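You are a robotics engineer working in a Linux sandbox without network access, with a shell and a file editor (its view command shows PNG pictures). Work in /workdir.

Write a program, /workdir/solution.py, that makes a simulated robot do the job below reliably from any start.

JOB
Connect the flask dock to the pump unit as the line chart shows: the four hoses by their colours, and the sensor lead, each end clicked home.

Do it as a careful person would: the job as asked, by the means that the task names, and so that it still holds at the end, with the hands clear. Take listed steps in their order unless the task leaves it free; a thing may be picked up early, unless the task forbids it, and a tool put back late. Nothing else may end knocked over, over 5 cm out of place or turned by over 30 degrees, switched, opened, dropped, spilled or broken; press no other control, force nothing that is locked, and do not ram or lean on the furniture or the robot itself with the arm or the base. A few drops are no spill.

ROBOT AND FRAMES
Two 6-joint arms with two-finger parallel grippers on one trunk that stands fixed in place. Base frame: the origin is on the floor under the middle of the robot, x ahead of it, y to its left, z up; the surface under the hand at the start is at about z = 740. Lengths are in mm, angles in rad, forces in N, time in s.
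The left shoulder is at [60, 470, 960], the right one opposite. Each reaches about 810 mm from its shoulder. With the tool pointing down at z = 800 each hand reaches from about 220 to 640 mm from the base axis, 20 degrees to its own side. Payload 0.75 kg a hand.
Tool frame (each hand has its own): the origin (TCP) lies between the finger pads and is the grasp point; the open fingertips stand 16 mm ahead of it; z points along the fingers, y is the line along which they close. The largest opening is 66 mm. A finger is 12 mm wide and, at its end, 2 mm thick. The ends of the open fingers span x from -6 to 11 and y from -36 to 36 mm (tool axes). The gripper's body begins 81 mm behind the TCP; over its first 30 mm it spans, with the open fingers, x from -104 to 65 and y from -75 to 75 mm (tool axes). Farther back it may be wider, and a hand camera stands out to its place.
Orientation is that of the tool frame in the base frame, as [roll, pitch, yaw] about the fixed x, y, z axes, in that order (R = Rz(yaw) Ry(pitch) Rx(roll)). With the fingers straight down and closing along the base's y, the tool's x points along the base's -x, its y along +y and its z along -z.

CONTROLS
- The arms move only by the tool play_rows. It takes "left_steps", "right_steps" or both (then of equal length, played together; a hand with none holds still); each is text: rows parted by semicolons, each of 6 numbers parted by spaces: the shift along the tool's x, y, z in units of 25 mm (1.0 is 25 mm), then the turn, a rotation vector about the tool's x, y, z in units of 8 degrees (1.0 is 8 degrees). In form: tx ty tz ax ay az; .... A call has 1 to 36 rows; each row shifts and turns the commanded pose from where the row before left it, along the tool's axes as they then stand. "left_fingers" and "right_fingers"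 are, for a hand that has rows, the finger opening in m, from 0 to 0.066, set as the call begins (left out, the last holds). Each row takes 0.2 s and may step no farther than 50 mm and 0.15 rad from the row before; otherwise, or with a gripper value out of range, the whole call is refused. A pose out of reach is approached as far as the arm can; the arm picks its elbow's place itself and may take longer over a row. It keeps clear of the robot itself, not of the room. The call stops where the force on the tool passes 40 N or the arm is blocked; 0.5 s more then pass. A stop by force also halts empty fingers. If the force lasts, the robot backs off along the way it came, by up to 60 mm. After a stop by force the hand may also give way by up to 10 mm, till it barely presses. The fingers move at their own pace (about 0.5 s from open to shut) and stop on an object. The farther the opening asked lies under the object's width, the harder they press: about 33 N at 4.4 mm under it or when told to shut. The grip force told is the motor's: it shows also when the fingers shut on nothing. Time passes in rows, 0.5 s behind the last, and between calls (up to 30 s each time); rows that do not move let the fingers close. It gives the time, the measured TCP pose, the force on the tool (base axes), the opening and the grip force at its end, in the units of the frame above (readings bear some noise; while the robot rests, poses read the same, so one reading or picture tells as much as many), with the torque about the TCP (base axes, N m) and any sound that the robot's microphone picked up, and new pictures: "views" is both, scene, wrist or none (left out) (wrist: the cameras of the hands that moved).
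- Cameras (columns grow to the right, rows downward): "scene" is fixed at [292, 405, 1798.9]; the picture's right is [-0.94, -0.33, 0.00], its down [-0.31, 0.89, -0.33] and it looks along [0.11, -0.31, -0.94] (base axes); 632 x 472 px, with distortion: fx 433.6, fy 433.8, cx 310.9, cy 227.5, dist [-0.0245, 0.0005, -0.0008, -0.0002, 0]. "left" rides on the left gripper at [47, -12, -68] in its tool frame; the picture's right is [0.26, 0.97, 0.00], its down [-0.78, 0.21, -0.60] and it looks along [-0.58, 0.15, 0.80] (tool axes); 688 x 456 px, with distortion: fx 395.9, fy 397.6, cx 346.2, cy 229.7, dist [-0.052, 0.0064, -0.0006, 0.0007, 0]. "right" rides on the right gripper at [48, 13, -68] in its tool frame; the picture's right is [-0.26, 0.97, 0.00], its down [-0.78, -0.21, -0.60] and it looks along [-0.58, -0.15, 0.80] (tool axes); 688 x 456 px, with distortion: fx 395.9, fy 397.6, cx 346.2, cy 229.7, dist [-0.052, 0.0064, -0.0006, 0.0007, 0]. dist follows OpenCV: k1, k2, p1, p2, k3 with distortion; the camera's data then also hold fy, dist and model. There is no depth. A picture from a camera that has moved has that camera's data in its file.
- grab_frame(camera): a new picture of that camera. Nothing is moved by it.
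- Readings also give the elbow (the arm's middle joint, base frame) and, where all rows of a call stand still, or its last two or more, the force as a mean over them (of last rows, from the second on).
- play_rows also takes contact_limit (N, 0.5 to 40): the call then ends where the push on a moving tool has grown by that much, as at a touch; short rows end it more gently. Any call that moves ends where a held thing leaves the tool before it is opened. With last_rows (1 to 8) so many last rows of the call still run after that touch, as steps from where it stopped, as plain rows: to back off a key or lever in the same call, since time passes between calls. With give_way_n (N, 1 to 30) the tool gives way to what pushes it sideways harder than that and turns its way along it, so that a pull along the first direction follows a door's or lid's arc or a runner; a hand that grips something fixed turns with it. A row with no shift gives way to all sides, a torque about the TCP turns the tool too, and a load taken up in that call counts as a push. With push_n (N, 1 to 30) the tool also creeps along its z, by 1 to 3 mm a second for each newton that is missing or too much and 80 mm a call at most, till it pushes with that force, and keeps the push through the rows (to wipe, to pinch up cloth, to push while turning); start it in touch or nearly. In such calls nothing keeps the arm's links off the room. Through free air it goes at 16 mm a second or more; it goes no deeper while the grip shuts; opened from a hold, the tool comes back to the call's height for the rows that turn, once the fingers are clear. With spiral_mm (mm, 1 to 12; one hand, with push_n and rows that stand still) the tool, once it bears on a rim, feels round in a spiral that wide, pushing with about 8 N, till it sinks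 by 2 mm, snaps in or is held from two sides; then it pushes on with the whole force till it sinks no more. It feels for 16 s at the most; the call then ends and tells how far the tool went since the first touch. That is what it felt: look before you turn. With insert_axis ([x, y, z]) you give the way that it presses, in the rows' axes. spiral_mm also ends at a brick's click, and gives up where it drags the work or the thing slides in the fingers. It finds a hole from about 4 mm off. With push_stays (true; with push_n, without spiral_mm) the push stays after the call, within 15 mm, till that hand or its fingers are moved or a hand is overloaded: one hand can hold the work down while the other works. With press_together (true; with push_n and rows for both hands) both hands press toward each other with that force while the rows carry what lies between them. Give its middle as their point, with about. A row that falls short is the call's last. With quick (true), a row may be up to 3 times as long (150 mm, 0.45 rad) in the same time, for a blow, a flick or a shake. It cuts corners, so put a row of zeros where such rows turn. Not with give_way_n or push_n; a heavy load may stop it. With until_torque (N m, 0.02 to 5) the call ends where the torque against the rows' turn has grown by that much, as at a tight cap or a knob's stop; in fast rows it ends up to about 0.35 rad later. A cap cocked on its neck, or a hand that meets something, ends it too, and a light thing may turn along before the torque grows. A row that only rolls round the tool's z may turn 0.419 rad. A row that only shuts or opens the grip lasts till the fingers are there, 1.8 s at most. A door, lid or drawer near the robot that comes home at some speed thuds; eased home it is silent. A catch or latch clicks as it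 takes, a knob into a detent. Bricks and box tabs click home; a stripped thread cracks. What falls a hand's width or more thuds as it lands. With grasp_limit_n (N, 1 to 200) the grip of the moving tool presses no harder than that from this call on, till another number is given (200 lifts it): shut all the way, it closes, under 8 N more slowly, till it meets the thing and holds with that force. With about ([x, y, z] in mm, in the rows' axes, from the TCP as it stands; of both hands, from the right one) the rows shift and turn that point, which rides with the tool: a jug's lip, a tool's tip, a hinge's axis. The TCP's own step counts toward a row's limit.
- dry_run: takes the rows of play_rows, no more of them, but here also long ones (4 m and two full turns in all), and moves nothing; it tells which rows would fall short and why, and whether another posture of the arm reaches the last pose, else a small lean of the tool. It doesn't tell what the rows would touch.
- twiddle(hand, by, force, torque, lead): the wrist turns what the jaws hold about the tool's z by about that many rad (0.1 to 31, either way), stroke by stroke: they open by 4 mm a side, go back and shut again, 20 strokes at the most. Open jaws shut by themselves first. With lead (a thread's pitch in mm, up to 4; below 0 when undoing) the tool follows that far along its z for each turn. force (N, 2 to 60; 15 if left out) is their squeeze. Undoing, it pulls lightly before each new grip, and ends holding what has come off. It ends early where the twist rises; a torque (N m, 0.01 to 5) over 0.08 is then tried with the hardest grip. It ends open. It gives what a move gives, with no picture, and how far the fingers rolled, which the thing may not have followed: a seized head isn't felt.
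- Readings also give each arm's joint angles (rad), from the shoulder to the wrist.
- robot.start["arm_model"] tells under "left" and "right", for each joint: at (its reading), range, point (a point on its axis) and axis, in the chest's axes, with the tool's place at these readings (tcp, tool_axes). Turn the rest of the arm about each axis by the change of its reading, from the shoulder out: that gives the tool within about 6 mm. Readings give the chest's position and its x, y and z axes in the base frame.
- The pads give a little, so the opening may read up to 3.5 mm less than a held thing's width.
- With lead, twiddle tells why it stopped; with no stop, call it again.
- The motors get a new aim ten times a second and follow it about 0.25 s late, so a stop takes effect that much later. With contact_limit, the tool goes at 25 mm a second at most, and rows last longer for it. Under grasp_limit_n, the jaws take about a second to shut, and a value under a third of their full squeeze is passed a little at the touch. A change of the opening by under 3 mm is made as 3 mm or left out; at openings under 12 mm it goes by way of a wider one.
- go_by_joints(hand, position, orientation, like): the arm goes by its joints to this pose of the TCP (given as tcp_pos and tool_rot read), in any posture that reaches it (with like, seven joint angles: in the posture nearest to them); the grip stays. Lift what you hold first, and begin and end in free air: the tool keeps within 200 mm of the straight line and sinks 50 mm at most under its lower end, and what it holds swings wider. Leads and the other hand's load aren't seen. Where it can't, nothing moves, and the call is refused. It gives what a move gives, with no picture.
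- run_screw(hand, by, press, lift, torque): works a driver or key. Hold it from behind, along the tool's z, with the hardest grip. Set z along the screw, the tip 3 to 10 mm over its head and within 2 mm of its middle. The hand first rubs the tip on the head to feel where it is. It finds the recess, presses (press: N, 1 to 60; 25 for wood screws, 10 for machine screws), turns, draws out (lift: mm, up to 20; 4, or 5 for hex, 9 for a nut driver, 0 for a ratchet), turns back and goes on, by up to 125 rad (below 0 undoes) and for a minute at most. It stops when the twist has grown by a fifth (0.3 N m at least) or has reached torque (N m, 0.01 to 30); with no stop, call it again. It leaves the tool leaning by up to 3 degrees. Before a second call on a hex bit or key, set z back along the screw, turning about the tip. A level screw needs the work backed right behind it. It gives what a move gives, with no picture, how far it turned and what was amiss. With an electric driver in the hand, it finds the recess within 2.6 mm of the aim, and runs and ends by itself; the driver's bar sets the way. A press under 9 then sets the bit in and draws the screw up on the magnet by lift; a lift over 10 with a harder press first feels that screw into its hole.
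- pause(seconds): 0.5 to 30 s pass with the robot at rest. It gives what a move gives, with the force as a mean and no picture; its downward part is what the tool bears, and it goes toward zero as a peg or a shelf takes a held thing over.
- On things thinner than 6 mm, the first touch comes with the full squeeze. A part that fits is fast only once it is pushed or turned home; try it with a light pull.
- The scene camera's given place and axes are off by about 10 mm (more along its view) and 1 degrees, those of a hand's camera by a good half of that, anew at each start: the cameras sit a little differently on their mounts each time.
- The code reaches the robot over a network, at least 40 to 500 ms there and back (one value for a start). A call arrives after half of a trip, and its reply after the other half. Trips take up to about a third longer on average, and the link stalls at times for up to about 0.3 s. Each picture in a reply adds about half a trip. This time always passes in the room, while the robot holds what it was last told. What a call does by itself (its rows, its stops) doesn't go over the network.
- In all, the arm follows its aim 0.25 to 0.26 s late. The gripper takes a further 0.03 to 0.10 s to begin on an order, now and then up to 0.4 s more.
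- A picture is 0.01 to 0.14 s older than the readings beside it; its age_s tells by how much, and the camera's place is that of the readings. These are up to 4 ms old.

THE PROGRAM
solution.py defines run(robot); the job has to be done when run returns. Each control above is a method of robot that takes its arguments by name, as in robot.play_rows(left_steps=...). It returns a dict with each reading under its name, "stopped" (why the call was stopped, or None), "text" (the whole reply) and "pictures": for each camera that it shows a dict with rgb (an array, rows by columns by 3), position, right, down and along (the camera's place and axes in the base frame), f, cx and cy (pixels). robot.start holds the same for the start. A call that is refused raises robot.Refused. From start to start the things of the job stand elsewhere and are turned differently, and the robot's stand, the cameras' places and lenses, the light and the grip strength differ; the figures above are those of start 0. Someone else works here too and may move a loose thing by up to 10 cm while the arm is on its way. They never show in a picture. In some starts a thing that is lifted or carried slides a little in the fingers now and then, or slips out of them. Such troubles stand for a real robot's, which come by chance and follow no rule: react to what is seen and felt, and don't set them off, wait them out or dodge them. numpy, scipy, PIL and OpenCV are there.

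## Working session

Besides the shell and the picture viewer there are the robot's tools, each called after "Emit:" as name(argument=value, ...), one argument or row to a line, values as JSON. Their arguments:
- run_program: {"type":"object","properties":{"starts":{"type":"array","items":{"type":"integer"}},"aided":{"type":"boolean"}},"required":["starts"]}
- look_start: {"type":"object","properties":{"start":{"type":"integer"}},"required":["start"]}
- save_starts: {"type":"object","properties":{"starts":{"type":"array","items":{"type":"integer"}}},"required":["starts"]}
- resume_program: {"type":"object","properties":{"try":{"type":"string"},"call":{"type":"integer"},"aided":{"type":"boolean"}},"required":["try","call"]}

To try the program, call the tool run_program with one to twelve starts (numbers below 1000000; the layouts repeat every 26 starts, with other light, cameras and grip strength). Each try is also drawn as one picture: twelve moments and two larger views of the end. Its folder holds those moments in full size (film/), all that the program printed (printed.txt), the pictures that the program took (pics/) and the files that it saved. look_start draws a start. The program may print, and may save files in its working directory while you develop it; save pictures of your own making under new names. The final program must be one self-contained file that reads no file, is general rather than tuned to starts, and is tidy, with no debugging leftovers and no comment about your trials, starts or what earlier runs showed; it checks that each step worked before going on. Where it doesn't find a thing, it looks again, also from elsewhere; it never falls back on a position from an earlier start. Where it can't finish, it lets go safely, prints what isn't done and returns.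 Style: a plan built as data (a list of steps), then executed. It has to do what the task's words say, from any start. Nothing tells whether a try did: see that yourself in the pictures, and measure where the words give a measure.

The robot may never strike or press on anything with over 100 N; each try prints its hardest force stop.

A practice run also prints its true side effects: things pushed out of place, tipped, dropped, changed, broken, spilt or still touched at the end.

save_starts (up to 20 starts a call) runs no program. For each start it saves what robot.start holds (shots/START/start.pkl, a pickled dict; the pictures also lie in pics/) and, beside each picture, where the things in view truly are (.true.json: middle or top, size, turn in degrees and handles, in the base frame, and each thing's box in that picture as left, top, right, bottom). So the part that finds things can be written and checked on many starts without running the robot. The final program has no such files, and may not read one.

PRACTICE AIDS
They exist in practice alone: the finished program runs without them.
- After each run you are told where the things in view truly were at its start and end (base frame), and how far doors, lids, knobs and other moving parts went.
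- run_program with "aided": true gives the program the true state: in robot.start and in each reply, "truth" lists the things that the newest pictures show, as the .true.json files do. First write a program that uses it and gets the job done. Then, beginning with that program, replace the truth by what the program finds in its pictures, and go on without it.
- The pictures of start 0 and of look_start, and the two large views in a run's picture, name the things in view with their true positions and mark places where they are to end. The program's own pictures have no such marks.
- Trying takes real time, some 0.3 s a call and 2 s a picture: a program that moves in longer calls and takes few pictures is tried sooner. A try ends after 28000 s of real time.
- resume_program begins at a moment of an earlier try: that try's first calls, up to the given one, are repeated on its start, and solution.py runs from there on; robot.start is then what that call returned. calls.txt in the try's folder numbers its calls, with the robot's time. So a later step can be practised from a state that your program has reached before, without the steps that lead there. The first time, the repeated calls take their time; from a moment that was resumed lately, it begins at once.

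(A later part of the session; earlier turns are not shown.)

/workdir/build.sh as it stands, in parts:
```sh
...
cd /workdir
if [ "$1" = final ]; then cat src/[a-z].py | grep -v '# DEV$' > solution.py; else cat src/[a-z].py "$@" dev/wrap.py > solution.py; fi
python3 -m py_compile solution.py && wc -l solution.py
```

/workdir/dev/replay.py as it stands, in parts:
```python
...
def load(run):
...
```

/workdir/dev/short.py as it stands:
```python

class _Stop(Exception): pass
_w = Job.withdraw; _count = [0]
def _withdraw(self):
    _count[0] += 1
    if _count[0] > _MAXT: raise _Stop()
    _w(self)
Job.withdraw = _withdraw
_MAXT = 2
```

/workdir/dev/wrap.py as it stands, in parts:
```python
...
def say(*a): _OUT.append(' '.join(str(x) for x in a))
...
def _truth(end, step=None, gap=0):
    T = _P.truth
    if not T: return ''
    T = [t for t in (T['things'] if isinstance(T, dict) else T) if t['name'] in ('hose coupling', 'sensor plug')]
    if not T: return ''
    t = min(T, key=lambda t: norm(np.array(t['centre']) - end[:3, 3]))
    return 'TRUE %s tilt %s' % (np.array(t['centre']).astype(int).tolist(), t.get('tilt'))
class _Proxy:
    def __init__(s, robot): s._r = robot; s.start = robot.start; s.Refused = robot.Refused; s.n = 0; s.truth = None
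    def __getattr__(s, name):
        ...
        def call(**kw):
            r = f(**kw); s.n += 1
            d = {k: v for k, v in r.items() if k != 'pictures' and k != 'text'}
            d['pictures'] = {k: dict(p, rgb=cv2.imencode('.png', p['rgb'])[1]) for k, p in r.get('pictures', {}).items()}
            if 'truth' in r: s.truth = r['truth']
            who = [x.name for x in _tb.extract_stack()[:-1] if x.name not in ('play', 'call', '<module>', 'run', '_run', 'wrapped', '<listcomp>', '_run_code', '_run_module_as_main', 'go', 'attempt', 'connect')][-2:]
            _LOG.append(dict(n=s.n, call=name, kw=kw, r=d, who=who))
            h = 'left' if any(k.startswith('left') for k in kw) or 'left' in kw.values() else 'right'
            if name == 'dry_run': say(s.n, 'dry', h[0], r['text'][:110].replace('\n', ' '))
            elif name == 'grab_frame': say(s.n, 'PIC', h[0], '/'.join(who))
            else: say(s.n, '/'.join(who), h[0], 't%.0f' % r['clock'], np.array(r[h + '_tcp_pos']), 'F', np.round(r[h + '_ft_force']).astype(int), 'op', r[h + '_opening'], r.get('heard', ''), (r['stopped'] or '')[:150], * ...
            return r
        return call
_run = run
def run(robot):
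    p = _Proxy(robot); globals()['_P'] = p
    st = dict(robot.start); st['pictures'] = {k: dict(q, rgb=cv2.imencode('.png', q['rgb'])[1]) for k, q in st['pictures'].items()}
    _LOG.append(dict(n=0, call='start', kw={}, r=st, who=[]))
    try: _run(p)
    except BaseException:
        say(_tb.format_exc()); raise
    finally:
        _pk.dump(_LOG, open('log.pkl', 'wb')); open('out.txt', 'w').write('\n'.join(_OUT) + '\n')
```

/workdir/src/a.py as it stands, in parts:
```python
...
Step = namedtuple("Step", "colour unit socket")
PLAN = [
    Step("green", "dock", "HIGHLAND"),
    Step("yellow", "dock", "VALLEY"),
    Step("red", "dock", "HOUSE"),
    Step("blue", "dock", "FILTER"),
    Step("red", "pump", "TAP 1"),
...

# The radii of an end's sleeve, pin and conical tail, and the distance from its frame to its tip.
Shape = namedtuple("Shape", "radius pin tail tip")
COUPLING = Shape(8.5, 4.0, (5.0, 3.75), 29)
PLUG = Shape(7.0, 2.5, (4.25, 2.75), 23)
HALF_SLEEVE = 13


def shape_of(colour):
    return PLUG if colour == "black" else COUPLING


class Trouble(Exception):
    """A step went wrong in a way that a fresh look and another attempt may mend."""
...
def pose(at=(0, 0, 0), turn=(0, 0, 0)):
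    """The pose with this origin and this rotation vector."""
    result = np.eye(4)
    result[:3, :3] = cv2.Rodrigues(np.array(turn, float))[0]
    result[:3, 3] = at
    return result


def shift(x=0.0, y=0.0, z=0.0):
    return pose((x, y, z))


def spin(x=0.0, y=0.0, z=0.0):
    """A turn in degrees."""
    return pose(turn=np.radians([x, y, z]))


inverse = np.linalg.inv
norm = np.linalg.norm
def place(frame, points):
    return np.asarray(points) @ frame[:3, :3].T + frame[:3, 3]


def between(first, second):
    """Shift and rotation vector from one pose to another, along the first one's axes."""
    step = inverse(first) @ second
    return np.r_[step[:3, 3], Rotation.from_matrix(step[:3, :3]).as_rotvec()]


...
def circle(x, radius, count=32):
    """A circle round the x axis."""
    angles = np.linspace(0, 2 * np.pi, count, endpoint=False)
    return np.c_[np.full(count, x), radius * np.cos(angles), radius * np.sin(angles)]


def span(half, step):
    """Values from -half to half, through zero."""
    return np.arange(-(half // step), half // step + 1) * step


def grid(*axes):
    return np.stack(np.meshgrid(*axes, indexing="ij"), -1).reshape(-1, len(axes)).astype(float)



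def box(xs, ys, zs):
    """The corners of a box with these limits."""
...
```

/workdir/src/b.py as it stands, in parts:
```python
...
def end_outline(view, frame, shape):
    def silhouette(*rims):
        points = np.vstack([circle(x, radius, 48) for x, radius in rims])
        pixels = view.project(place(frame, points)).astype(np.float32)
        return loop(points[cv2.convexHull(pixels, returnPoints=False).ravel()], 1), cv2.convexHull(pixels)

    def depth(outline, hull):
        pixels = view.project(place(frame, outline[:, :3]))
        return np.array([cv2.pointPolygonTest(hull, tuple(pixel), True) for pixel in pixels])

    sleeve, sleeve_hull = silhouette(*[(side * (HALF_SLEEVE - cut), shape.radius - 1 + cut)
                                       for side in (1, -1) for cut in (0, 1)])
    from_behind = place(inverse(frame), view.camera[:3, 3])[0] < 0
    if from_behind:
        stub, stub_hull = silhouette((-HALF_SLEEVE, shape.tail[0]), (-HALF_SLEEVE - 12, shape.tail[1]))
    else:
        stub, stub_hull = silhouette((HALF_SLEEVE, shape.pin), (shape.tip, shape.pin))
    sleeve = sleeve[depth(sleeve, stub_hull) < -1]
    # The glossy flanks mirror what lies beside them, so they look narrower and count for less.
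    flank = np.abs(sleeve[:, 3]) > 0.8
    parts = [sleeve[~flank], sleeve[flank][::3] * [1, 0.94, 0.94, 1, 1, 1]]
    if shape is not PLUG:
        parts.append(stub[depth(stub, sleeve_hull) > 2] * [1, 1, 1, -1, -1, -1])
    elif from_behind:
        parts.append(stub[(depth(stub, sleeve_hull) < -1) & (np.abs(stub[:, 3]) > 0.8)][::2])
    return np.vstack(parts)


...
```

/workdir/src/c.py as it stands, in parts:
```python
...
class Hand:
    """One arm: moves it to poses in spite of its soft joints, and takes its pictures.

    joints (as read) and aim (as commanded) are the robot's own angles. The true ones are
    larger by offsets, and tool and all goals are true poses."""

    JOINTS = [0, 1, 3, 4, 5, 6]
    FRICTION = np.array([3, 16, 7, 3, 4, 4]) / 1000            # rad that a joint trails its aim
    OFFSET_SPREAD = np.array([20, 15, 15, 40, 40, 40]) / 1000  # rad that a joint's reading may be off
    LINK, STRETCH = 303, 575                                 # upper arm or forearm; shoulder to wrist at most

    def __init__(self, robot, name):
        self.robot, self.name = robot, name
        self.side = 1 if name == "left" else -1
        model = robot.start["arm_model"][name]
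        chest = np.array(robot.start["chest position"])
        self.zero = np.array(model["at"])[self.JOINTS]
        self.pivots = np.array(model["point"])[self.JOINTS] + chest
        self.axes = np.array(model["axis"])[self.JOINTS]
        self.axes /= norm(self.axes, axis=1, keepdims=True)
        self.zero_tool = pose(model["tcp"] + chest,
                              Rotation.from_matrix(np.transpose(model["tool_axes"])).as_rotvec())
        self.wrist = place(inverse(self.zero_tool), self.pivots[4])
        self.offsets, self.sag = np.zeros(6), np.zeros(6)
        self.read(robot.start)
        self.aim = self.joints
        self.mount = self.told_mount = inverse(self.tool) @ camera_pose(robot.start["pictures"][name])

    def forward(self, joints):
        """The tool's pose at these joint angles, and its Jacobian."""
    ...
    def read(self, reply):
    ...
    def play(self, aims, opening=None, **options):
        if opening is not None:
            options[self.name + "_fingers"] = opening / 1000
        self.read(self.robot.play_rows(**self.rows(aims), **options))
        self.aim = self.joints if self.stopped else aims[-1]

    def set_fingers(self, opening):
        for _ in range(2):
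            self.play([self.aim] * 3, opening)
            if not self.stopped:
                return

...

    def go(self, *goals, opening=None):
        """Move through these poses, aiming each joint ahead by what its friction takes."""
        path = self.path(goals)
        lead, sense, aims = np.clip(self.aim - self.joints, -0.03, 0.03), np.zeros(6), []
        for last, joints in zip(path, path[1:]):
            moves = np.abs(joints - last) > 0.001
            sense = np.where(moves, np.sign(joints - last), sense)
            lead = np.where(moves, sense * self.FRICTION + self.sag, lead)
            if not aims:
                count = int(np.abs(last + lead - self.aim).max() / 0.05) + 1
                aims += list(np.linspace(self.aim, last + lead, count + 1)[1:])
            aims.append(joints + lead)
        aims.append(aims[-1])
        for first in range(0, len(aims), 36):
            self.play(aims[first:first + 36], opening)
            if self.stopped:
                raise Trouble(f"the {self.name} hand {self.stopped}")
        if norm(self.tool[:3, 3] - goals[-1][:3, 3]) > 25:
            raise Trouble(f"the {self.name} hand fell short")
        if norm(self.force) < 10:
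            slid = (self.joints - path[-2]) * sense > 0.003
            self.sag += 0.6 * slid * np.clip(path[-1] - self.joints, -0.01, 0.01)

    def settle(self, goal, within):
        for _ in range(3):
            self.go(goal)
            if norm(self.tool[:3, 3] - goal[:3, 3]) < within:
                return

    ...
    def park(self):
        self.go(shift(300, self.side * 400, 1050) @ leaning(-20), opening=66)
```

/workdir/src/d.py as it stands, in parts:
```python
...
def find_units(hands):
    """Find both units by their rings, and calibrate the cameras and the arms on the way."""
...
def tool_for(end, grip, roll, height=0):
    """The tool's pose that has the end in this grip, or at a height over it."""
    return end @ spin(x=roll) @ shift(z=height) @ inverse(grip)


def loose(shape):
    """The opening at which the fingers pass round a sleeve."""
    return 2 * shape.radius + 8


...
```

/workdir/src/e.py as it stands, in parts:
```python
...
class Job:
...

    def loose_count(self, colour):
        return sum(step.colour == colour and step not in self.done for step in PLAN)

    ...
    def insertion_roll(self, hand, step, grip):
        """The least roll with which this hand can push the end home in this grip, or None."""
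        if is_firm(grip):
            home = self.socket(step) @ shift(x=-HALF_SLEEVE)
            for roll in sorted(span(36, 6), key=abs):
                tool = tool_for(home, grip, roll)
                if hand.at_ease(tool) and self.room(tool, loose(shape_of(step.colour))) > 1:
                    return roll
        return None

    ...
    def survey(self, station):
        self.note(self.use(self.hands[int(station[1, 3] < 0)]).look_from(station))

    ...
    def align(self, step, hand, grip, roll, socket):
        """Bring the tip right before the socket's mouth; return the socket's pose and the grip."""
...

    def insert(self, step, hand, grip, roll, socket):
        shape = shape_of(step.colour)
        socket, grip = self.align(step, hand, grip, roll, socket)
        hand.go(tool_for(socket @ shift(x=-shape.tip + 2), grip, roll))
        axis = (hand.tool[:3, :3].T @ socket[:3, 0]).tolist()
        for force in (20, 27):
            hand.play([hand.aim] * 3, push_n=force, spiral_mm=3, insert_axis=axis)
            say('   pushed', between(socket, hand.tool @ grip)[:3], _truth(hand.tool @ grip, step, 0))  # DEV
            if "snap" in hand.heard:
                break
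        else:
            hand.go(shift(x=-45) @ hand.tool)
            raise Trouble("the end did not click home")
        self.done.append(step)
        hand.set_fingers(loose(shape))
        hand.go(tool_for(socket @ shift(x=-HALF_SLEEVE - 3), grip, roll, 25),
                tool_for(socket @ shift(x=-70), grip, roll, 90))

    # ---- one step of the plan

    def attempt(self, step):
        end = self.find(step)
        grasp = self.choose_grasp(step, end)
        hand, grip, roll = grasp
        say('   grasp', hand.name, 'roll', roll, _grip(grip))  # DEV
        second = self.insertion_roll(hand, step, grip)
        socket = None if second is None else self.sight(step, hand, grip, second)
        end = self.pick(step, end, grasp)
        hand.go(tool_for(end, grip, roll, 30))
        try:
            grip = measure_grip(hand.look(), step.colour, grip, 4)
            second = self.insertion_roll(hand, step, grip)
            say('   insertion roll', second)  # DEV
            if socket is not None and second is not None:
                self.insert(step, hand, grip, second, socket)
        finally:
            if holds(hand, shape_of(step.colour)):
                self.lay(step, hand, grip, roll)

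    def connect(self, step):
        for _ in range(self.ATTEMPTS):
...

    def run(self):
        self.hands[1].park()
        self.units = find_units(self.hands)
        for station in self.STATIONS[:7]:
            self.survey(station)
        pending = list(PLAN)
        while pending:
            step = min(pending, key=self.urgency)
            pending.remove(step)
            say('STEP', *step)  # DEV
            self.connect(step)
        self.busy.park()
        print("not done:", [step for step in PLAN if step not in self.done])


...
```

View /workdir/view/m.png

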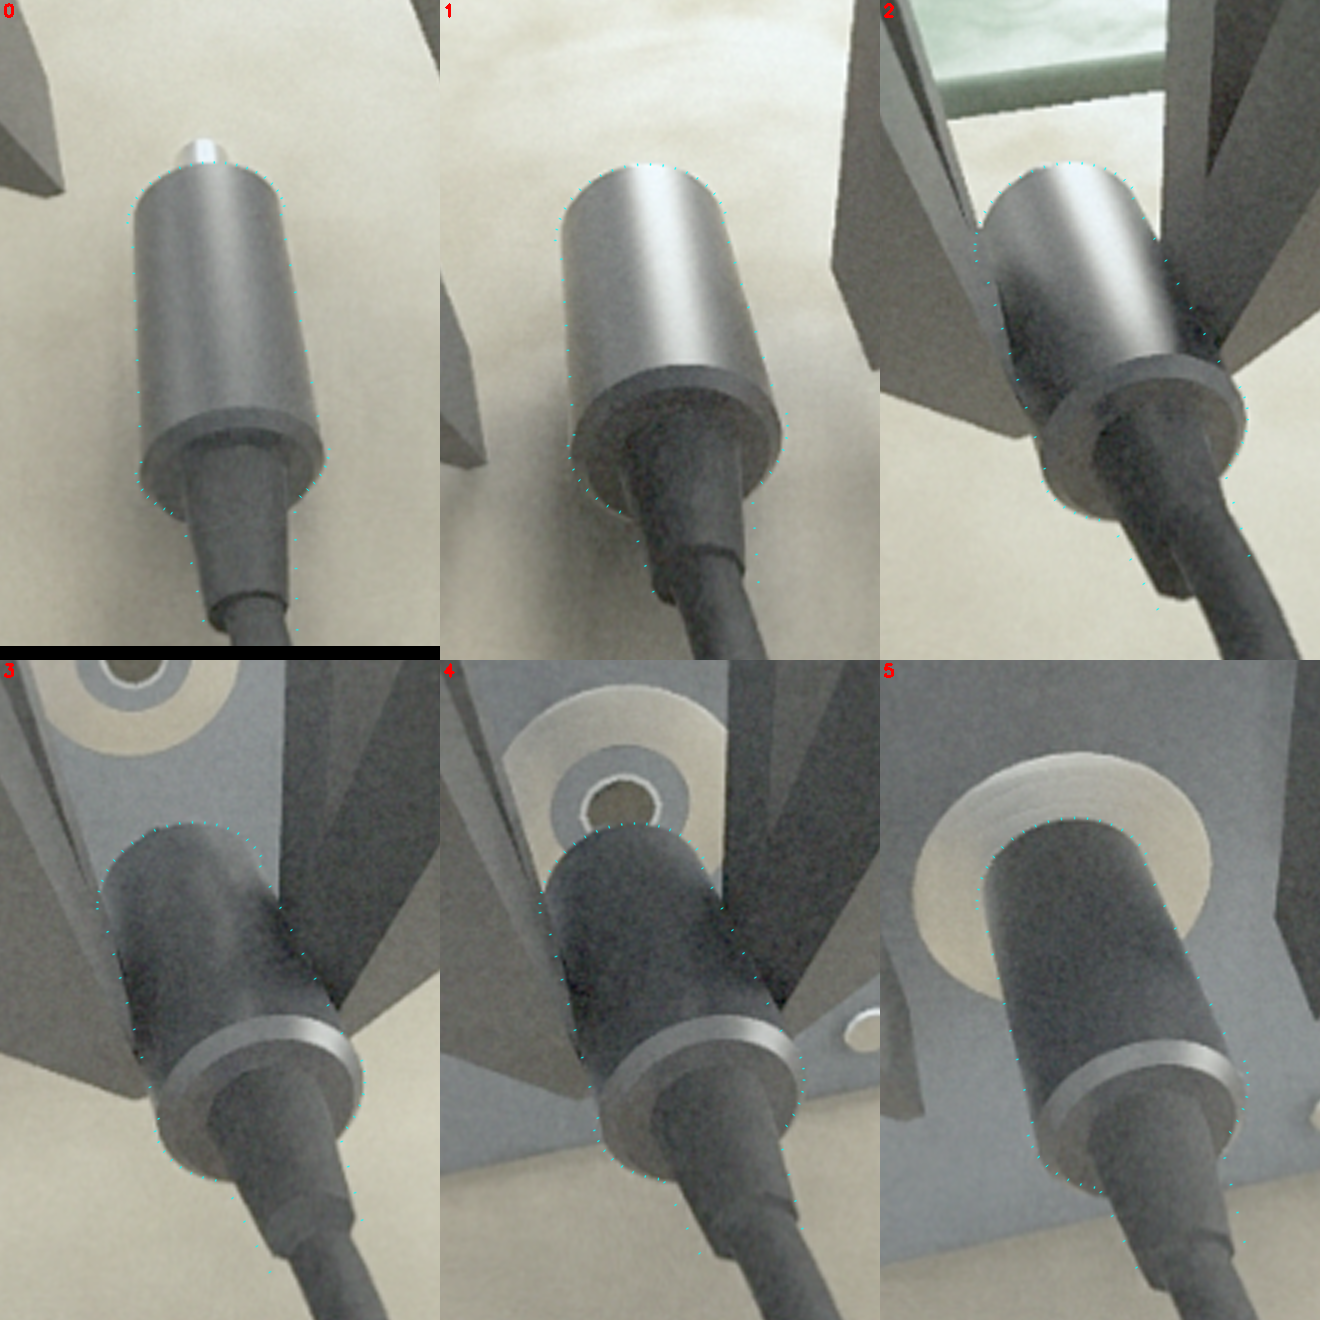

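```bash
cd /workdir && head -5 runs/021_start18/calls.txt | cut -c1-200; sed -n '55,60p' runs/021_start18/calls.txt | cut -c1-200; wc -l runs/021_start18/calls.txt; grep -n "^5[3-9] " runs/021_start18/out.txt | cut -c1-150; grep -n HALF_SLEEVE src/*.py
```

```text
1 2.7 s play_rows
2 4.9 s play_rows
3 5.1 s grab_frame
4 7.3 s play_rows
5 7.5 s grab_frame
55 94.7 s play_rows
56 94.9 s grab_frame
57 97.5 s play_rows
58 102.3 s play_rows
59 102.5 s grab_frame
60 104.2 s play_rows
94 runs/021_start18/calls.txt
74:53 PIC l look_from/look
78:54 dry l every row is in reach
80:55 sight l t95 [446.1 250.6 806.7] F [-4  2  2] op 66.0  
81:56 PIC l sight/look
83:57 sight l t98 [406.9 255.  868.2] F [ 3 -3 -3] op 66.0  
84:58 pick l t102 [362.4 241.7 839.8] F [ 2 -1  1] op 25.3  
85:59 PIC l pick/look
src/a.py:47:HALF_SLEEVE = 13
src/b.py:121:    sleeve, sleeve_hull = silhouette(*[(side * (HALF_SLEEVE - cut), shape.radius - 1 + cut)
src/b.py:125:        stub, stub_hull = silhouette((-HALF_SLEEVE, shape.tail[0]), (-HALF_SLEEVE - 12, shape.tail[1]))
src/b.py:127:        stub, stub_hull = silhouette((HALF_SLEEVE, shape.pin), (shape.tip, shape.pin))
src/d.py:88:    parts = ((-HALF_SLEEVE, HALF_SLEEVE, shape.radius + 0.5), (0, shape.tip, 4.5), (-45, 0, 6))
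src/e.py:53:            home = self.socket(step) @ shift(x=-HALF_SLEEVE)
src/e.py:194:                home = guess @ inverse(self.socket(step)) @ self.socket(other) @ shift(x=-HALF_SLEEVE)
src/e.py:243:        hand.go(tool_for(socket @ shift(x=-HALF_SLEEVE - 3), grip, roll, 25),
```

```bash
cd /workdir && python3 - <<'EOF'
import re
def sub(f,a,b,n=1):
    s=open(f).read(); assert s.count(a)>=1,(f,a); open(f,'w').write(s.replace(a,b))
sub('src/a.py','''# The radii of an end's sleeve, pin and conical tail, and the distance from its frame to its tip.
Shape = namedtuple("Shape", "radius pin tail tip")
COUPLING = Shape(8.5, 4.0, (5.0, 3.75), 29)
PLUG = Shape(7.0, 2.5, (4.25, 2.75), 23)
HALF_SLEEVE = 13
''','''# The radii of an end's sleeve, pin and conical tail, and the x of its sleeve's front, its tip and its tail's end.
Shape = namedtuple("Shape", "radius pin tail front tip back")
COUPLING = Shape(8.5, 4.0, (4.95, 4.0), 14, 30, -24)
PLUG = Shape(7.0, 2.5, (3.9, 2.7), 13, 23, -25)
''')
sub('src/a.py','''.astype(float)



def box''','''.astype(float)


def box''')
sub('src/b.py','side * (HALF_SLEEVE - cut)','side * (shape.front - cut)')
sub('src/b.py','(-HALF_SLEEVE, shape.tail[0]), (-HALF_SLEEVE - 12, shape.tail[1])','(-shape.front, shape.tail[0]), (shape.back, shape.tail[1])')
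sub('src/b.py','(HALF_SLEEVE, shape.pin)','(shape.front, shape.pin)')
sub('src/b.py','0.94, 0.94','0.96, 0.96')
sub('src/d.py','(-HALF_SLEEVE, HALF_SLEEVE, shape.radius','(-shape.front, shape.front, shape.radius')
sub('src/e.py','''            home = self.socket(step) @ shift(x=-HALF_SLEEVE)
            for roll in sorted(span(36, 6), key=abs):
                tool = tool_for(home, grip, roll)''','''            for roll in sorted(span(36, 6), key=abs):
                tool = tool_for(self.home(step), grip, roll)''')
sub('src/e.py','''    def loose_count(''','''    def home(self, step):
        return self.socket(step) @ shift(x=-shape_of(step.colour).front)

    def loose_count(''')
sub('src/e.py','''                home = guess @ inverse(self.socket(step)) @ self.socket(other) @ shift(x=-HALF_SLEEVE)
''','''                home = guess @ inverse(self.socket(step)) @ self.home(other)
''')
s=open('src/e.py').read()
a=s.index('    def insert(self');b=s.index('    # ---- one step of the plan')
s=s[:a]+'''    def insert(self, step, hand, grip, roll, socket):
        """Put the pin into the socket, and push harder and harder till the end clicks home."""
        shape = shape_of(step.colour)
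        socket, grip = self.align(step, hand, grip, roll, socket)

        def tool_with_tip(at, pitch=0, yaw=0):
            return tool_for(socket @ pose(at) @ spin(y=pitch, z=yaw) @ shift(x=-shape.tip), grip, roll)

        def tip():
            return place(inverse(socket) @ hand.tool @ grip, [shape.tip, 0, 0])

        def tell(what):  # DEV
            m = between(socket, hand.tool @ grip @ shift(x=shape.tip))  # DEV
            say('   ', what, m[:3], np.degrees(m[3:]), _truth(hand.tool @ grip, step, 0))  # DEV

        hand.go(tool_with_tip((0, 0, 0)), tool_with_tip((7, 0, 0)))
        tell('entered')  # DEV
        for radius in (1.5, 3):
            if tip()[0] < 3.5:
                hand.go(*map(tool_with_tip, circle(1, radius, 10)), load=hand.yielding(socket, 6))
                tell('searched')  # DEV
        if tip()[0] > 3.5:
            home = np.r_[shape.tip - shape.front, tip()[1:]]
            for force, wiggle in ((12, 0), (18, 1), (23, 2), (28, 3)):
                turns = circle(0, wiggle, 4)[:, 1:].tolist() + [(0, 0)]
                hand.go(*[tool_with_tip(home, *turn) for turn in turns], load=hand.yielding(socket, force))
                tell('pushed %d' % force)  # DEV
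                if "snap" in hand.heard:
                    self.done.append(step)
                    break
        if step not in self.done:
            hand.go(tool_with_tip((-25, 0, 0)))
            raise Trouble("the end did not click home")
        hand.go(tool_with_tip(home - [1, 0, 0]))
        tell('relaxed')  # DEV
        hand.set_fingers(loose(shape))
        hand.go(tool_for(socket @ shift(x=-shape.front - 3), grip, roll, 25),
                tool_for(socket @ shift(x=-70), grip, roll, 90))

'''+s[b:]
s=s.replace('''    def run(self):
        self.hands[1].park()
        self.units = find_units(self.hands)
        for station in self.STATIONS[:7]:
            self.survey(station)
        pending = list(PLAN)
''','''    def prepare(self):
        self.hands[1].park()
        self.units = find_units(self.hands)
        for station in self.STATIONS[:7]:
            self.survey(station)

    def run(self):
        self.prepare()
        pending = [step for step in PLAN if step not in self.done]
''')
open('src/e.py','w').write(s)

sub('src/c.py','''    OFFSET_SPREAD =''','''    STIFFNESS = np.array([155, 250, 370, 82, 184, 50]) * 1000  # N mm for each rad beyond that
    OFFSET_SPREAD =''')
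sub('src/c.py','self.offsets, self.sag = np.zeros(6), np.zeros(6)','self.offsets, self.sag, self.load = np.zeros((3, 6))')
s=open('src/c.py').read()
a=s.index('    def go(self');b=s.index('    def settle(')
s=s[:a]+'''    def yielding(self, frame, force):
        """How far the joints yield when the hand pushes at this frame, along its x."""
        tool, jacobian = self.forward(self.joints + self.offsets)
        push = force * frame[:3, 0]
        return jacobian.T @ np.r_[push, np.cross(frame[:3, 3] - tool[:3, 3], push)] / self.STIFFNESS

    def go(self, *goals, opening=None, load=0):
        """Move through these poses, aiming each joint ahead by what its friction and the load take."""
        path = self.path(goals)
        lead, sense, aims = np.clip(self.aim - self.joints - self.load, -0.03, 0.03), np.zeros(6), []
        self.load = load
        for last, joints in zip(path, path[1:]):
            moves = np.abs(joints - last) > 0.001
            sense = np.where(moves, np.sign(joints - last), sense)
            lead = np.where(moves, sense * self.FRICTION + self.sag, lead)
            if not aims:
                count = int(np.abs(last + lead + load - self.aim).max() / 0.05) + 1
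                aims += list(np.linspace(self.aim, last + lead + load, count + 1)[1:])
            aims.append(joints + lead + load)
        aims.append(aims[-1])
        for first in range(0, len(aims), 36):
            self.play(aims[first:first + 36], opening)
            if self.stopped:
                raise Trouble(f"the {self.name} hand {self.stopped}")
        if norm(self.tool[:3, 3] - goals[-1][:3, 3]) > 25:
            raise Trouble(f"the {self.name} hand fell short")
        if norm(self.force) < 10:
            slid = (self.joints - path[-2]) * sense > 0.003
            self.sag += 0.6 * slid * np.clip(path[-1] - self.joints, -0.01, 0.01)

'''+s[b:]
s=s.replace('''        self.aim = self.joints if self.stopped else aims[-1]
''','''        self.aim, self.load = (self.joints, 0) if self.stopped else (aims[-1], self.load)
''').replace('self.offsets, self.sag, self.load = np.zeros((3, 6))','self.offsets, self.sag, self.load = np.zeros(6), np.zeros(6), 0')
open('src/c.py','w').write(s)

# wrap: checkpoints and reply texts
s=open('dev/wrap.py').read()
s=s.replace("if k != 'pictures' and k != 'text'}","if k != 'pictures'}")
s=s.replace("_run = run\n",'''import copy as _cp
_STATES = {}
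def _dump(job):
    d = {k: v for k, v in vars(job).items() if k not in ('robot', 'hands', 'busy', 'done')}
    d['done'] = [tuple(x) for x in job.done]; d['busy'] = job.hands.index(job.busy) if job.busy else None
    d['hands'] = [{k: v for k, v in vars(h).items() if k != 'robot'} for h in job.hands]
    _STATES[_P.n] = _pk.dumps(d)
_attempt = Job.attempt
def _attempt2(self, step):
    _dump(self); say('   checkpoint', _P.n); return _attempt(self, step)
Job.attempt = _attempt2
_N0 = globals().get('_N0', 0)
if _N0:
    import base64 as _b64, zlib as _zl
    def _init(self, robot):
        d = _pk.loads(_zl.decompress(_b64.b64decode(_STATE))); self.robot = robot; self.hands = []
        for hd in d.pop('hands'):
            h = Hand.__new__(Hand); vars(h).update(hd); h.robot = robot; self.hands.append(h)
        vars(self).update(d); self.done = [Step(*x) for x in self.done]
        self.busy = None if self.busy is None else self.hands[self.busy]
    Job.__init__ = _init; Job.prepare = lambda self: None
_run = run
''').replace("s.n = 0;","s.n = _N0;").replace("_pk.dump(_LOG, open('log.pkl', 'wb'));","_pk.dump(_LOG, open('log.pkl', 'wb')); _pk.dump(_STATES, open('states.pkl', 'wb'));")
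s=s.replace("for k, q in st['pictures'].items()}","for k, q in st.get('pictures', {}).items()}")
open('dev/wrap.py','w').write(s)
open('mkresume.py','w').write('''import sys,pickle,base64,zlib
S=pickle.load(open(f'/workdir/runs/{sys.argv[1]}/states.pkl','rb'));n=int(sys.argv[2])
open('/workdir/dev/resume.py','w').write(f"\\n_N0 = {n}\\n_STATE = {base64.b64encode(zlib.compress(S[n]))!r}\\n")
''')
EOF
grep -n HALF_SLEEVE src/*.py; ./build.sh dev/short.py
```

```text
1120 solution.py
```

Emit:
run_program(
  starts=[18,44],
  aided=true,
)

```text
start 18: the program ran to its end; ended at 679 s after 435 calls; force stops 0; side effects: none; picture: runs/022_start18/film.png
truly, at the start (base frame, mm): red hose middle [341.0, -39.0, 743.0]; hose coupling middle [362.0, 258.0, 748.0], turned -5.0 degrees; hose coupling middle [320.0, -335.0, 748.0], turned -7.0 degrees; green hose middle [236.0, 42.0, 743.0]; hose coupling middle [238.0, 339.0, 748.0], turned -178.0 degrees; hose coupling middle [235.0, -255.0, 748.0], turned -12.0 degrees; blue hose middle [379.0, 121.0, 743.0]; hose coupling middle [374.0, 418.0, 748.0], turned -178.0 degrees; hose coupling middle [383.0, -175.0, 748.0], turned -169.0 degrees; yellow hose middle [300.0, 87.0, 743.0]; hose coupling middle [299.0, 384.0, 748.0], turned -177.0 degrees; hose coupling middle [302.0, -210.0, 748.0], turned -1.0 degrees; sensor lead middle [457.0, -99.0, 743.0]; sensor plug middle [426.0, -335.0, 747.0], turned 176.0 degrees
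truly, at the end (base frame, mm): red hose middle [354.0, 134.0, 759.0]; hose coupling middle [499.0, 255.0, 785.0], turned -65.0 degrees; hose coupling middle [499.0, -5.0, 785.0], turned -92.0 degrees; green hose middle [350.0, 44.0, 762.0]; hose coupling middle [499.0, 145.0, 785.0], turned -91.0 degrees; hose coupling middle [499.0, -60.0, 785.0], turned -90.0 degrees; blue hose middle [389.0, 93.0, 761.0]; hose coupling middle [498.0, 310.0, 785.0], turned -88.0 degrees; hose coupling middle [499.0, -115.0, 785.0], turned -96.0 degrees; yellow hose middle [379.0, 24.0, 761.0]; hose coupling middle [499.0, 200.0, 785.0], turned -82.0 degrees; hose coupling middle [498.0, -170.0, 785.0], turned 157.0 degrees; sensor lead middle [425.0, -74.0, 753.0]; sensor plug middle [495.0, -227.0, 786.0], turned -82.0 degrees
black to SENSOR: the end did not click home
not done: []

start 44: the program ran to its end; ended at 667 s after 450 calls; force stops 0; side effects: none; picture: runs/022_start44/film.png
truly, at the start (base frame, mm): red hose middle [341.0, -39.0, 743.0]; hose coupling middle [362.0, 258.0, 748.0], turned -5.0 degrees; hose coupling middle [320.0, -335.0, 748.0], turned -7.0 degrees; green hose middle [236.0, 42.0, 743.0]; hose coupling middle [238.0, 339.0, 748.0], turned -178.0 degrees; hose coupling middle [235.0, -255.0, 748.0], turned -12.0 degrees; blue hose middle [379.0, 121.0, 743.0]; hose coupling middle [374.0, 418.0, 748.0], turned -178.0 degrees; hose coupling middle [383.0, -175.0, 748.0], turned -169.0 degrees; yellow hose middle [300.0, 87.0, 743.0]; hose coupling middle [299.0, 384.0, 748.0], turned -177.0 degrees; hose coupling middle [302.0, -210.0, 748.0], turned -1.0 degrees; sensor lead middle [457.0, -99.0, 743.0];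 sensor plug middle [426.0, -335.0, 747.0], turned 176.0 degrees
truly, at the end (base frame, mm): red hose middle [355.0, 134.0, 759.0]; hose coupling middle [499.0, 255.0, 785.0], turned -75.0 degrees; hose coupling middle [499.0, -5.0, 785.0], turned -170.0 degrees; green hose middle [350.0, 42.0, 762.0]; hose coupling middle [499.0, 145.0, 785.0], turned 52.0 degrees; hose coupling middle [498.0, -60.0, 785.0], turned -81.0 degrees; blue hose middle [389.0, 94.0, 760.0]; hose coupling middle [499.0, 310.0, 785.0], turned -90.0 degrees; hose coupling middle [499.0, -114.0, 785.0], turned 113.0 degrees; yellow hose middle [380.0, 23.0, 761.0]; hose coupling middle [499.0, 200.0, 785.0], turned -86.0 degrees; hose coupling middle [499.0, -170.0, 785.0], turned 113.0 degrees; sensor lead middle [428.0, -77.0, 753.0]; sensor plug middle [495.0, -228.0, 786.0], turned -55.0 degrees
red to TAP 1: the end did not click home
not done: []
```

View /workdir/runs/022_start18/film.png

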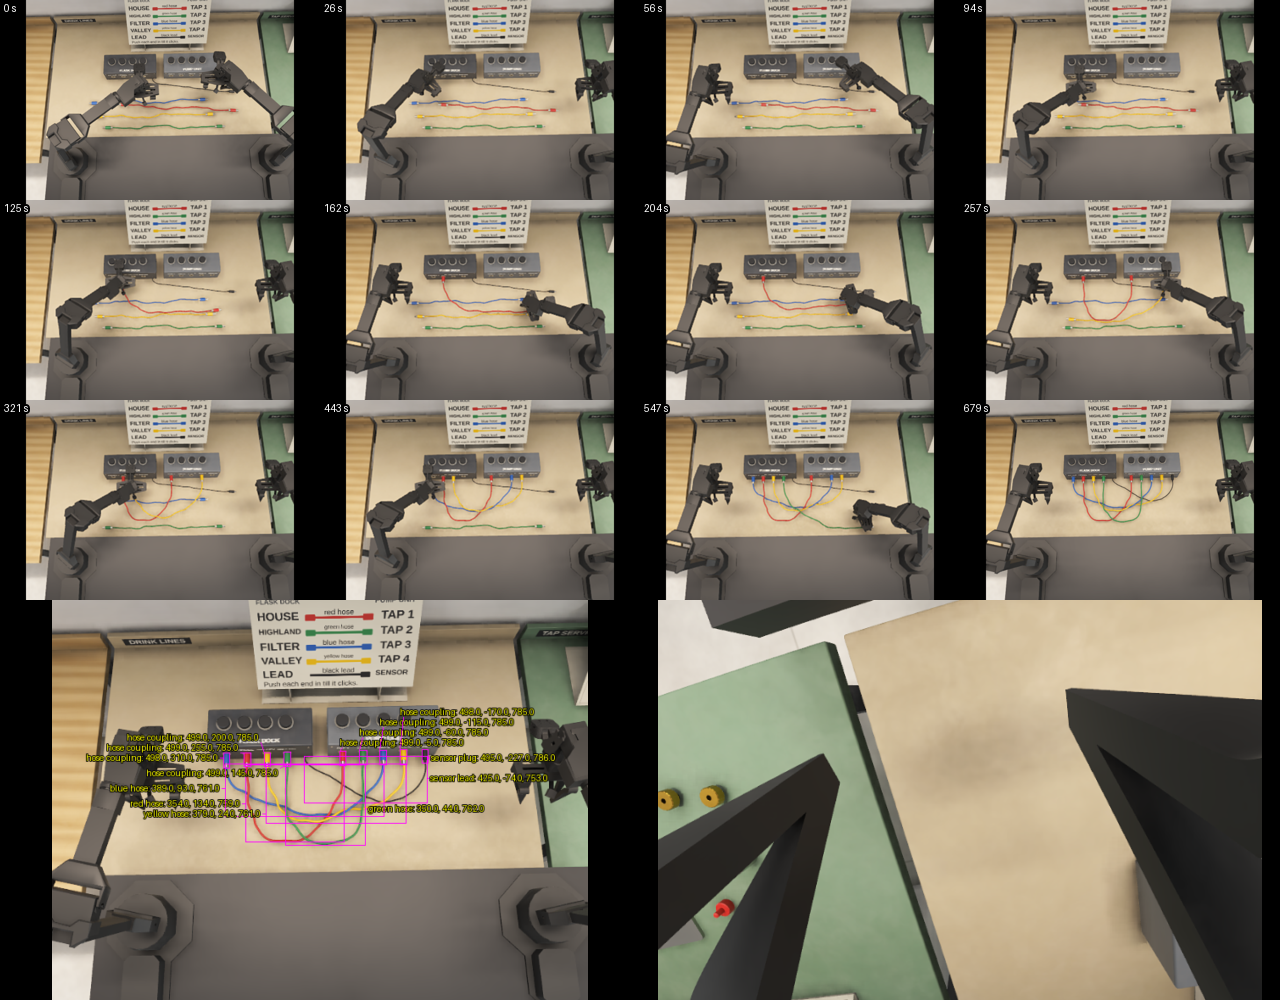

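```bash
cd /workdir; cat > si <<'EOF'
#!/bin/sh
# si RUN: one line per step of the insertion
awk '/^STEP/{n++} n>=1' /workdir/runs/$1/out.txt | grep -E "^STEP|TROUBLE|   grasp|entered|searched|pushed|relaxed|snap|stopped|lay at|Error|insertion roll None" | sed -E 's/stopped in row [0-9]+ \([a-z]+ hand\): //; s/; the commanded.*//; s/ +/ /g' | cut -c1-130
EOF
chmod +x si; ./si 022_start18
```

```text
STEP red dock HOUSE
 grasp left roll 0 at [ 1.2 0. 12.4] lean 22.0 yaw 0.0 corner 6.4 -4.8
 entered [ 5.9 0.3 -0.6] [-0. 0.3 0.1] TRUE [486, 255, 786] tilt 87
 pushed 12 [14. 0.6 -1.3] [-0.1 0.7 0.2] TRUE [494, 255, 786] tilt 87
 pushed 18 [17.2 1. -1.3] [-0.2 -0.1 -0.2] TRUE [497, 256, 786] tilt 89
82 _attempt2/insert l t135 [495.9 255.1 795. ] F [-19 0 -6] op 15.4 snap 
 pushed 23 [19.6 0.7 -1.5] [-0.4 -0.2 0. ] TRUE [499, 255, 785] tilt 90
 relaxed [19.3 0.8 -1.3] [-0.2 -0.3 -0. ] TRUE [499, 255, 785] tilt 90
STEP red pump TAP 1
 grasp right roll 0 at [ 1.2 0. 12.4] lean 22.0 yaw 0.0 corner 6.4 -4.8
 insertion roll None
 lay at [ 356.7 -231.7 748.5] -90
 grasp right roll 0 at [ 1.2 0. 12.4] lean 22.0 yaw 0.0 corner 6.4 -4.8
 entered [ 5.2 -0.1 -0.8] [5.7 0.4 0.3] TRUE [485, -5, 786] tilt 88
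 pushed 12 [13.5 0.3 -0.7] [5.6 0.3 0.6] TRUE [494, -5, 786] tilt 88
 pushed 18 [16.7 0.2 -0.7] [ 6. -0.1 0.1] TRUE [497, -5, 786] tilt 88
135 _attempt2/insert r t222 [495.1 -1.6 795.9] F [-6 18 -3] op 15.2 snap 
 pushed 23 [19. 0.2 -1.1] [ 6.2 -0.6 0.3] TRUE [499, -5, 785] tilt 90
 relaxed [18.9 -0.2 -0.7] [ 6.2 -0.6 0.3] TRUE [499, -5, 785] tilt 90
STEP yellow pump TAP 4
 grasp right roll 0 at [ 1.2 0. 12.4] lean 22.0 yaw 0.0 corner 6.4 -4.8
 entered [ 4.4 -0.8 -1.2] [-0.1 0.3 -0.2] TRUE [485, -170, 785] tilt 88
 pushed 12 [14.2 -0.1 -0.3] [ 0.1 0.2 -0.1] TRUE [494, -170, 786] tilt 88
178 _attempt2/insert r t284 [ 496.3 -164.5 796.5] F [-9 5 -3] op 15.4 snap 
 pushed 18 [18.1 -0.5 -0.4] [ 0.2 -0.5 0.1] TRUE [498, -170, 785] tilt 89
 relaxed [18.1 -0.6 -0.2] [ 0.1 -0.5 0.1] TRUE [498, -170, 785] tilt 89
STEP yellow dock VALLEY
 grasp left roll 0 at [ 1.2 0. 12.4] lean 22.0 yaw 0.0 corner 6.4 -4.8
 entered [ 6.4 0.8 -1.2] [0.1 0.3 0.2] TRUE [485, 200, 786] tilt 88
 pushed 12 [14.9 1. -1.1] [ 0.1 -0. 0.1] TRUE [494, 200, 786] tilt 88
 pushed 18 [18.4 1.2 -1.3] [ 0.1 -0.2 -0.4] TRUE [497, 201, 786] tilt 88
224 _attempt2/insert l t350 [495.6 200.3 795.1] F [-18 -2 -6] op 15.4 snap 
 pushed 23 [20.5 0.6 -1.3] [-0.4 -0.8 -0.4] TRUE [499, 200, 785] tilt 89
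 relaxed [20.1 0.9 -1. ] [-0.4 -0.6 -0.1] TRUE [499, 201, 785] tilt 89
STEP blue pump TAP 3
 grasp right roll 0 at [ 1.2 0. 12.4] lean 22.0 yaw 0.0 corner 6.4 -4.8
 entered [ 5.4 -0.2 -1. ] [0.1 0.1 0.1] TRUE [483, -115, 786] tilt 90
 pushed 12 [15.8 -0.7 -1.1] [-0.3 0.3 0.1] TRUE [494, -115, 786] tilt 88
 pushed 18 [19.3 -0.8 -1.1] [ 0.1 -0.3 -0.2] TRUE [497, -115, 785] tilt 89
258 _attempt2/insert r t405 [ 496.6 -109.4 796.9] F [-11 10 -3] op 15.4 snap 
 pushed 23 [21.3 -1.1 -1.4] [ 0.2 -0.4 -0.2] TRUE [499, -115, 785] tilt 89
 relaxed [21.1 -1.3 -1. ] [ 0.1 -0.6 -0. ] TRUE [499, -115, 785] tilt 89
STEP blue dock FILTER
 grasp left roll 0 at [ 1.2 0. 12.4] lean 22.0 yaw 0.0 corner 6.4 -4.8
 entered [ 3.6 0.8 -2.3] [ 0.2 0.4 -0. ] TRUE [484, 310, 784] tilt 89
 pushed 12 [14.3 0.8 -0.9] [ 0.3 0.3 -0.3] TRUE [494, 310, 785] tilt 89
293 _attempt2/insert l t458 [494.2 309.5 794.8] F [-16 -1 0] op 15.4 snap 
 pushed 18 [17.9 0.4 -0.9] [-0.2 -0.5 -0.1] TRUE [498, 310, 785] tilt 90
 relaxed [17.6 0.4 -0.9] [-0. -0.5 -0.3] TRUE [498, 310, 785] tilt 90
STEP green dock HIGHLAND
 grasp left roll 14 at [ 2.1 0. 14.6] lean 22.0 yaw 0.0 corner 6.4 -2.4
 entered [ 4.8 0.9 -1.6] [0.4 0.2 0.2] TRUE [485, 145, 785] tilt 88
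 pushed 12 [14.8 0.6 -1.3] [0. 0.1 0.3] TRUE [494, 145, 786] tilt 88
335 _attempt2/insert l t519 [496.4 145. 798.7] F [-15 -1 0] op 15.2 snap 
 pushed 18 [19. 0.6 -0.8] [-0. -0.5 -0.3] TRUE [499, 145, 785] tilt 89
 relaxed [18.8 0.9 -0.7] [-0.2 -0.7 -0.1] TRUE [499, 145, 785] tilt 89
STEP green pump TAP 2
 grasp right roll -21 at [ 2.5 0. 15.7] lean 22.0 yaw 0.0 corner 6.4 -1.3
 entered [ 6.4 -0. -0.9] [ 0. 0.5 -0.1] TRUE [487, -60, 785] tilt 90
 pushed 12 [14.5 0.5 -1.2] [-0. 0.4 0. ] TRUE [494, -60, 785] tilt 90
369 _attempt2/insert r t572 [495.8 -54.5 801.4] F [-12 4 -4] op 15.2 snap 
 pushed 18 [18.9 0.4 -0.9] [ 0.3 -0.1 0.4] TRUE [499, -60, 785] tilt 90
 relaxed [18.8 0.1 -0.7] [ 0.2 -0.3 0.3] TRUE [499, -60, 785] tilt 90
STEP black pump SENSOR
 grasp right roll 0 at [ 1.7 0. 13.8] lean 22.0 yaw 0.0 corner 6.4 -3.3
 entered [ 1.6 0.3 -1.8] [-0.5 0.9 -0.2] TRUE [487, -228, 784] tilt 89
 searched [ 2.7 -0.2 -1. ] [-0.2 -0.1 -0.1] TRUE [488, -228, 784] tilt 92
 searched [ 3.1 0.2 -0.7] [ 0.3 0.2 -0.5] TRUE [489, -227, 784] tilt 92
 lay at [ 391.6 -227.4 747. ] 0
TROUBLE the end did not click home
 grasp right roll 0 at [ 1.7 0. 13.8] lean 22.0 yaw 0.0 corner 6.4 -3.3
 entered [ 3.6 0.7 -0.8] [-0.1 0.7 -0.1] TRUE [487, -227, 785] tilt 85
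 pushed 12 [ 4.4 0.9 -1. ] [-0.2 1. -0.3] TRUE [488, -227, 785] tilt 86
431 _attempt2/insert r t671 [ 495.8 -221.6 798. ] F [-11 3 1] op 12.2 snap 
 pushed 18 [12.1 0.6 0.2] [ 0.3 -0.3 0.1] TRUE [496, -227, 786] tilt 87
 relaxed [11.9 0.5 0.5] [ 0.3 -0.6 0.3] TRUE [495, -227, 786] tilt 87
```

```bash
cd /workdir && ./si 022_start44 | cut -c1-100; grep -n "TAP 1" runs/022_start44/out.txt
```

```text
STEP red dock HOUSE
 grasp left roll 0 at [ 1.2 0. 12.4] lean 22.0 yaw 0.0 corner 6.4 -4.8
 entered [ 4.6 0.6 -1.3] [ 0.2 0. -0.2] TRUE [484, 255, 785] tilt 89
 pushed 12 [14.5 0. -0.7] [ 0.1 0.1 -0.1] TRUE [494, 255, 786] tilt 88
 pushed 18 [17.5 0. -0.5] [ 0. -0.3 -0.6] TRUE [497, 255, 786] tilt 89
78 _attempt2/insert l t121 [494.7 254.9 795.1] F [-19 -1 -4] op 15.5 snap 
 pushed 23 [19.8 -0.1 -0.7] [-0.3 -0.7 -0.5] TRUE [499, 255, 785] tilt 89
 relaxed [19.5 0.2 -0.3] [-0.3 -0.8 -0.4] TRUE [499, 255, 785] tilt 89
STEP red pump TAP 1
 grasp right roll 0 at [ 1.2 0. 12.4] lean 22.0 yaw 0.0 corner 6.4 -4.8
 insertion roll None
 lay at [ 357.4 -229.3 748.5] -90
 grasp right roll 0 at [ 1.2 0. 12.4] lean 22.0 yaw 0.0 corner 6.4 -4.8
 entered [ 2.4 0.2 -7.9] [5.6 0.8 0.1] TRUE [483, -4, 779] tilt 88
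 searched [ 2.6 -5.1 -9.7] [ 5.2 0.5 -1. ] TRUE [483, -9, 777] tilt 89
 searched [ 2.6 -3.2 -10. ] [ 5.6 0.8 -1.2] TRUE [483, -7, 777] tilt 88
 lay at [405.4 25.9 748.5] 0
TROUBLE the end did not click home
 grasp left roll 0 at [ 1.2 0. 12.4] lean 22.0 yaw 0.0 corner 6.4 -4.8
 entered [ 6. -0.2 -0.6] [-11.8 0.4 0. ] TRUE [486, -5, 787] tilt 87
 pushed 12 [12.4 -0.1 -1.3] [-11.8 0.6 0.3] TRUE [492, -5, 786] tilt 87
 pushed 18 [17.5 -0.1 -1.4] [-11.9 -0.2 -0.4] TRUE [497, -4, 785] tilt 89
176 _attempt2/insert l t261 [497.6 -2.6 793.8] F [-16 -3 -3] op 15.1 snap 
 pushed 23 [19.6 -0.2 -1.5] [-12.2 -0.2 -0.4] TRUE [499, -5, 785] tilt 89
 relaxed [19.5 0.1 -1.4] [-12.1 -0.4 -0. ] TRUE [499, -5, 785] tilt 90
STEP yellow pump TAP 4
 grasp right roll 0 at [ 1.2 0. 12.4] lean 22.0 yaw 0.0 corner 6.4 -4.8
 entered [ 5.7 0.1 -1.2] [-0.1 0.1 0.1] TRUE [486, -170, 785] tilt 91
 pushed 12 [13.5 0.2 -1.8] [-0.3 0.7 -0.1] TRUE [494, -170, 785] tilt 90
204 _attempt2/insert r t306 [ 496.8 -163.3 796.3] F [-8 7 -4] op 15.5 snap 
 pushed 18 [18.7 -0. -1.1] [ 0.2 -0.3 0.1] TRUE [499, -170, 785] tilt 90
 relaxed [18.5 -0.3 -0.7] [ 0.1 -0.3 -0. ] TRUE [499, -170, 785] tilt 90
STEP yellow dock VALLEY
 grasp left roll 0 at [ 1.2 0. 12.4] lean 22.0 yaw 0.0 corner 6.4 -4.8
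 entered [ 2.8 -2.3 -0.6] [-0.2 0.6 -0.1] TRUE [483, 198, 785] tilt 90
 searched [ 4.4 0.5 -0.1] [-0.2 -0.3 -0.1] TRUE [485, 201, 785] tilt 90
 pushed 12 [13.5 0.1 0.2] [0. 0.5 0.4] TRUE [493, 200, 786] tilt 87
 pushed 18 [16.6 -0. -0.1] [ 0.2 -0.1 -0.1] TRUE [496, 200, 786] tilt 88
239 _attempt2/insert l t358 [495.7 200.1 795.4] F [-18 0 -6] op 15.5 snap 
 pushed 23 [19.3 0.2 -0.2] [-0.3 -0.1 0.1] TRUE [499, 200, 785] tilt 89
 relaxed [19. 0.3 0. ] [-0.2 -0.3 -0. ] TRUE [499, 200, 785] tilt 89
STEP blue pump TAP 3
 grasp right roll 0 at [ 1.2 0. 12.4] lean 22.0 yaw 0.0 corner 6.4 -4.8
 entered [ 5.7 0.1 -0.9] [-0.2 -0. 0.2] TRUE [486, -115, 785] tilt 90
 pushed 12 [13.3 0.1 -1.3] [-0.3 0.5 -0.1] TRUE [494, -115, 785] tilt 90
269 _attempt2/insert r t404 [ 495.1 -108.7 796.7] F [-12 5 -2] op 15.5 snap 
 pushed 18 [18.2 -0.1 -1.1] [ 0.1 -0.3 0.1] TRUE [499, -115, 785] tilt 90
 relaxed [18. -0.3 -0.9] [ 0.1 -0.4 0.1] TRUE [499, -115, 785] tilt 90
STEP blue dock FILTER
 grasp left roll 0 at [ 1.2 0. 12.4] lean 22.0 yaw 0.0 corner 6.4 -4.8
 entered [ 5.5 0. -1.1] [0. 0.3 0.3] TRUE [486, 310, 785] tilt 90
 pushed 12 [13.6 0.1 -1.3] [ 0.1 0.3 -0.2] TRUE [494, 310, 785] tilt 90
 pushed 18 [16.2 0.1 -0.9] [ 0. -0.1 -0.4] TRUE [496, 311, 785] tilt 90
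301 _attempt2/insert l t450 [495.3 309.6 795. ] F [-22 0 -4] op 15.5 snap 
 pushed 23 [18.9 -0. -0.5] [-0.2 -0.4 -0.1] TRUE [499, 310, 785] tilt 90
 relaxed [18.5 -0. -0.2] [-0.2 -0.4 -0.1] TRUE [499, 310, 785] tilt 90
STEP green dock HIGHLAND
 grasp left roll 21 at [ 2.5 0. 15.7] lean 22.0 yaw 0.0 corner 6.4 -1.3
 insertion roll None
 lay at [296.3 322.1 748.5] 75
 grasp left roll 0 at [ 1.2 0. 12.4] lean 22.0 yaw 0.0 corner 6.4 -4.8
 entered [ 3.9 -0.5 -1.9] [ 0.5 0.3 -0.2] TRUE [484, 145, 784] tilt 90
 pushed 12 [14.7 -0.1 -1.1] [ 0.3 -0.1 -0.3] TRUE [495, 145, 785] tilt 90
365 _attempt2/insert l t537 [496.5 144.9 794.7] F [-17 4 0] op 15.5 snap 
 pushed 18 [18.9 -0.2 -1.1] [ 0. -0.5 -0.5] TRUE [499, 145, 785] tilt 91
 relaxed [18.6 0. -0.9] [-0. -0.7 -0.3] TRUE [499, 145, 785] tilt 91
STEP green pump TAP 2
 grasp right roll -21 at [ 2.5 0. 15.7] lean 22.0 yaw 0.0 corner 6.4 -1.3
 insertion roll None
 lay at [ 297.3 -272.1 748.5] -75
 grasp right roll 0 at [ 1.2 0. 12.4] lean 22.0 yaw 0.0 corner 6.4 -4.8
 entered [ 4. 0.5 -1.2] [-0.1 0.5 -0.3] TRUE [484, -59, 784] tilt 90
 pushed 12 [13.6 -0.1 -1. ] [-0. 0.4 -0.4] TRUE [494, -60, 785] tilt 89
417 _attempt2/insert r t614 [495.2 -54.3 797.2] F [-11 7 -1] op 15.5 snap 
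 pushed 18 [17.4 -0.1 -0.8] [ 0.3 -0. -0.2] TRUE [498, -60, 785] tilt 90
 relaxed [17.4 -0.3 -0.6] [ 0.2 0.1 -0.3] TRUE [498, -60, 785] tilt 90
STEP black pump SENSOR
 grasp right roll 0 at [ 1.7 0. 13.8] lean 22.0 yaw 0.0 corner 6.4 -3.3
 entered [ 3.6 -0. 0.2] [-0.3 0.4 -0.1] TRUE [489, -227, 786] tilt 85
 pushed 12 [7.9 0.3 0. ] [-0.1 0.5 -0. ] TRUE [493, -227, 786] tilt 86
446 _attempt2/insert r t659 [ 495.4 -221.6 798. ] F [-10 5 -2] op 12.6 snap 
 pushed 18 [10.7 0.1 -0.4] [-0.1 -0.2 0.1] TRUE [495, -228, 786] tilt 87
 relaxed [10.6 0. -0.2] [-0.1 -0.1 0.1] TRUE [495, -228, 786] tilt 87
124:STEP red pump TAP 1
```

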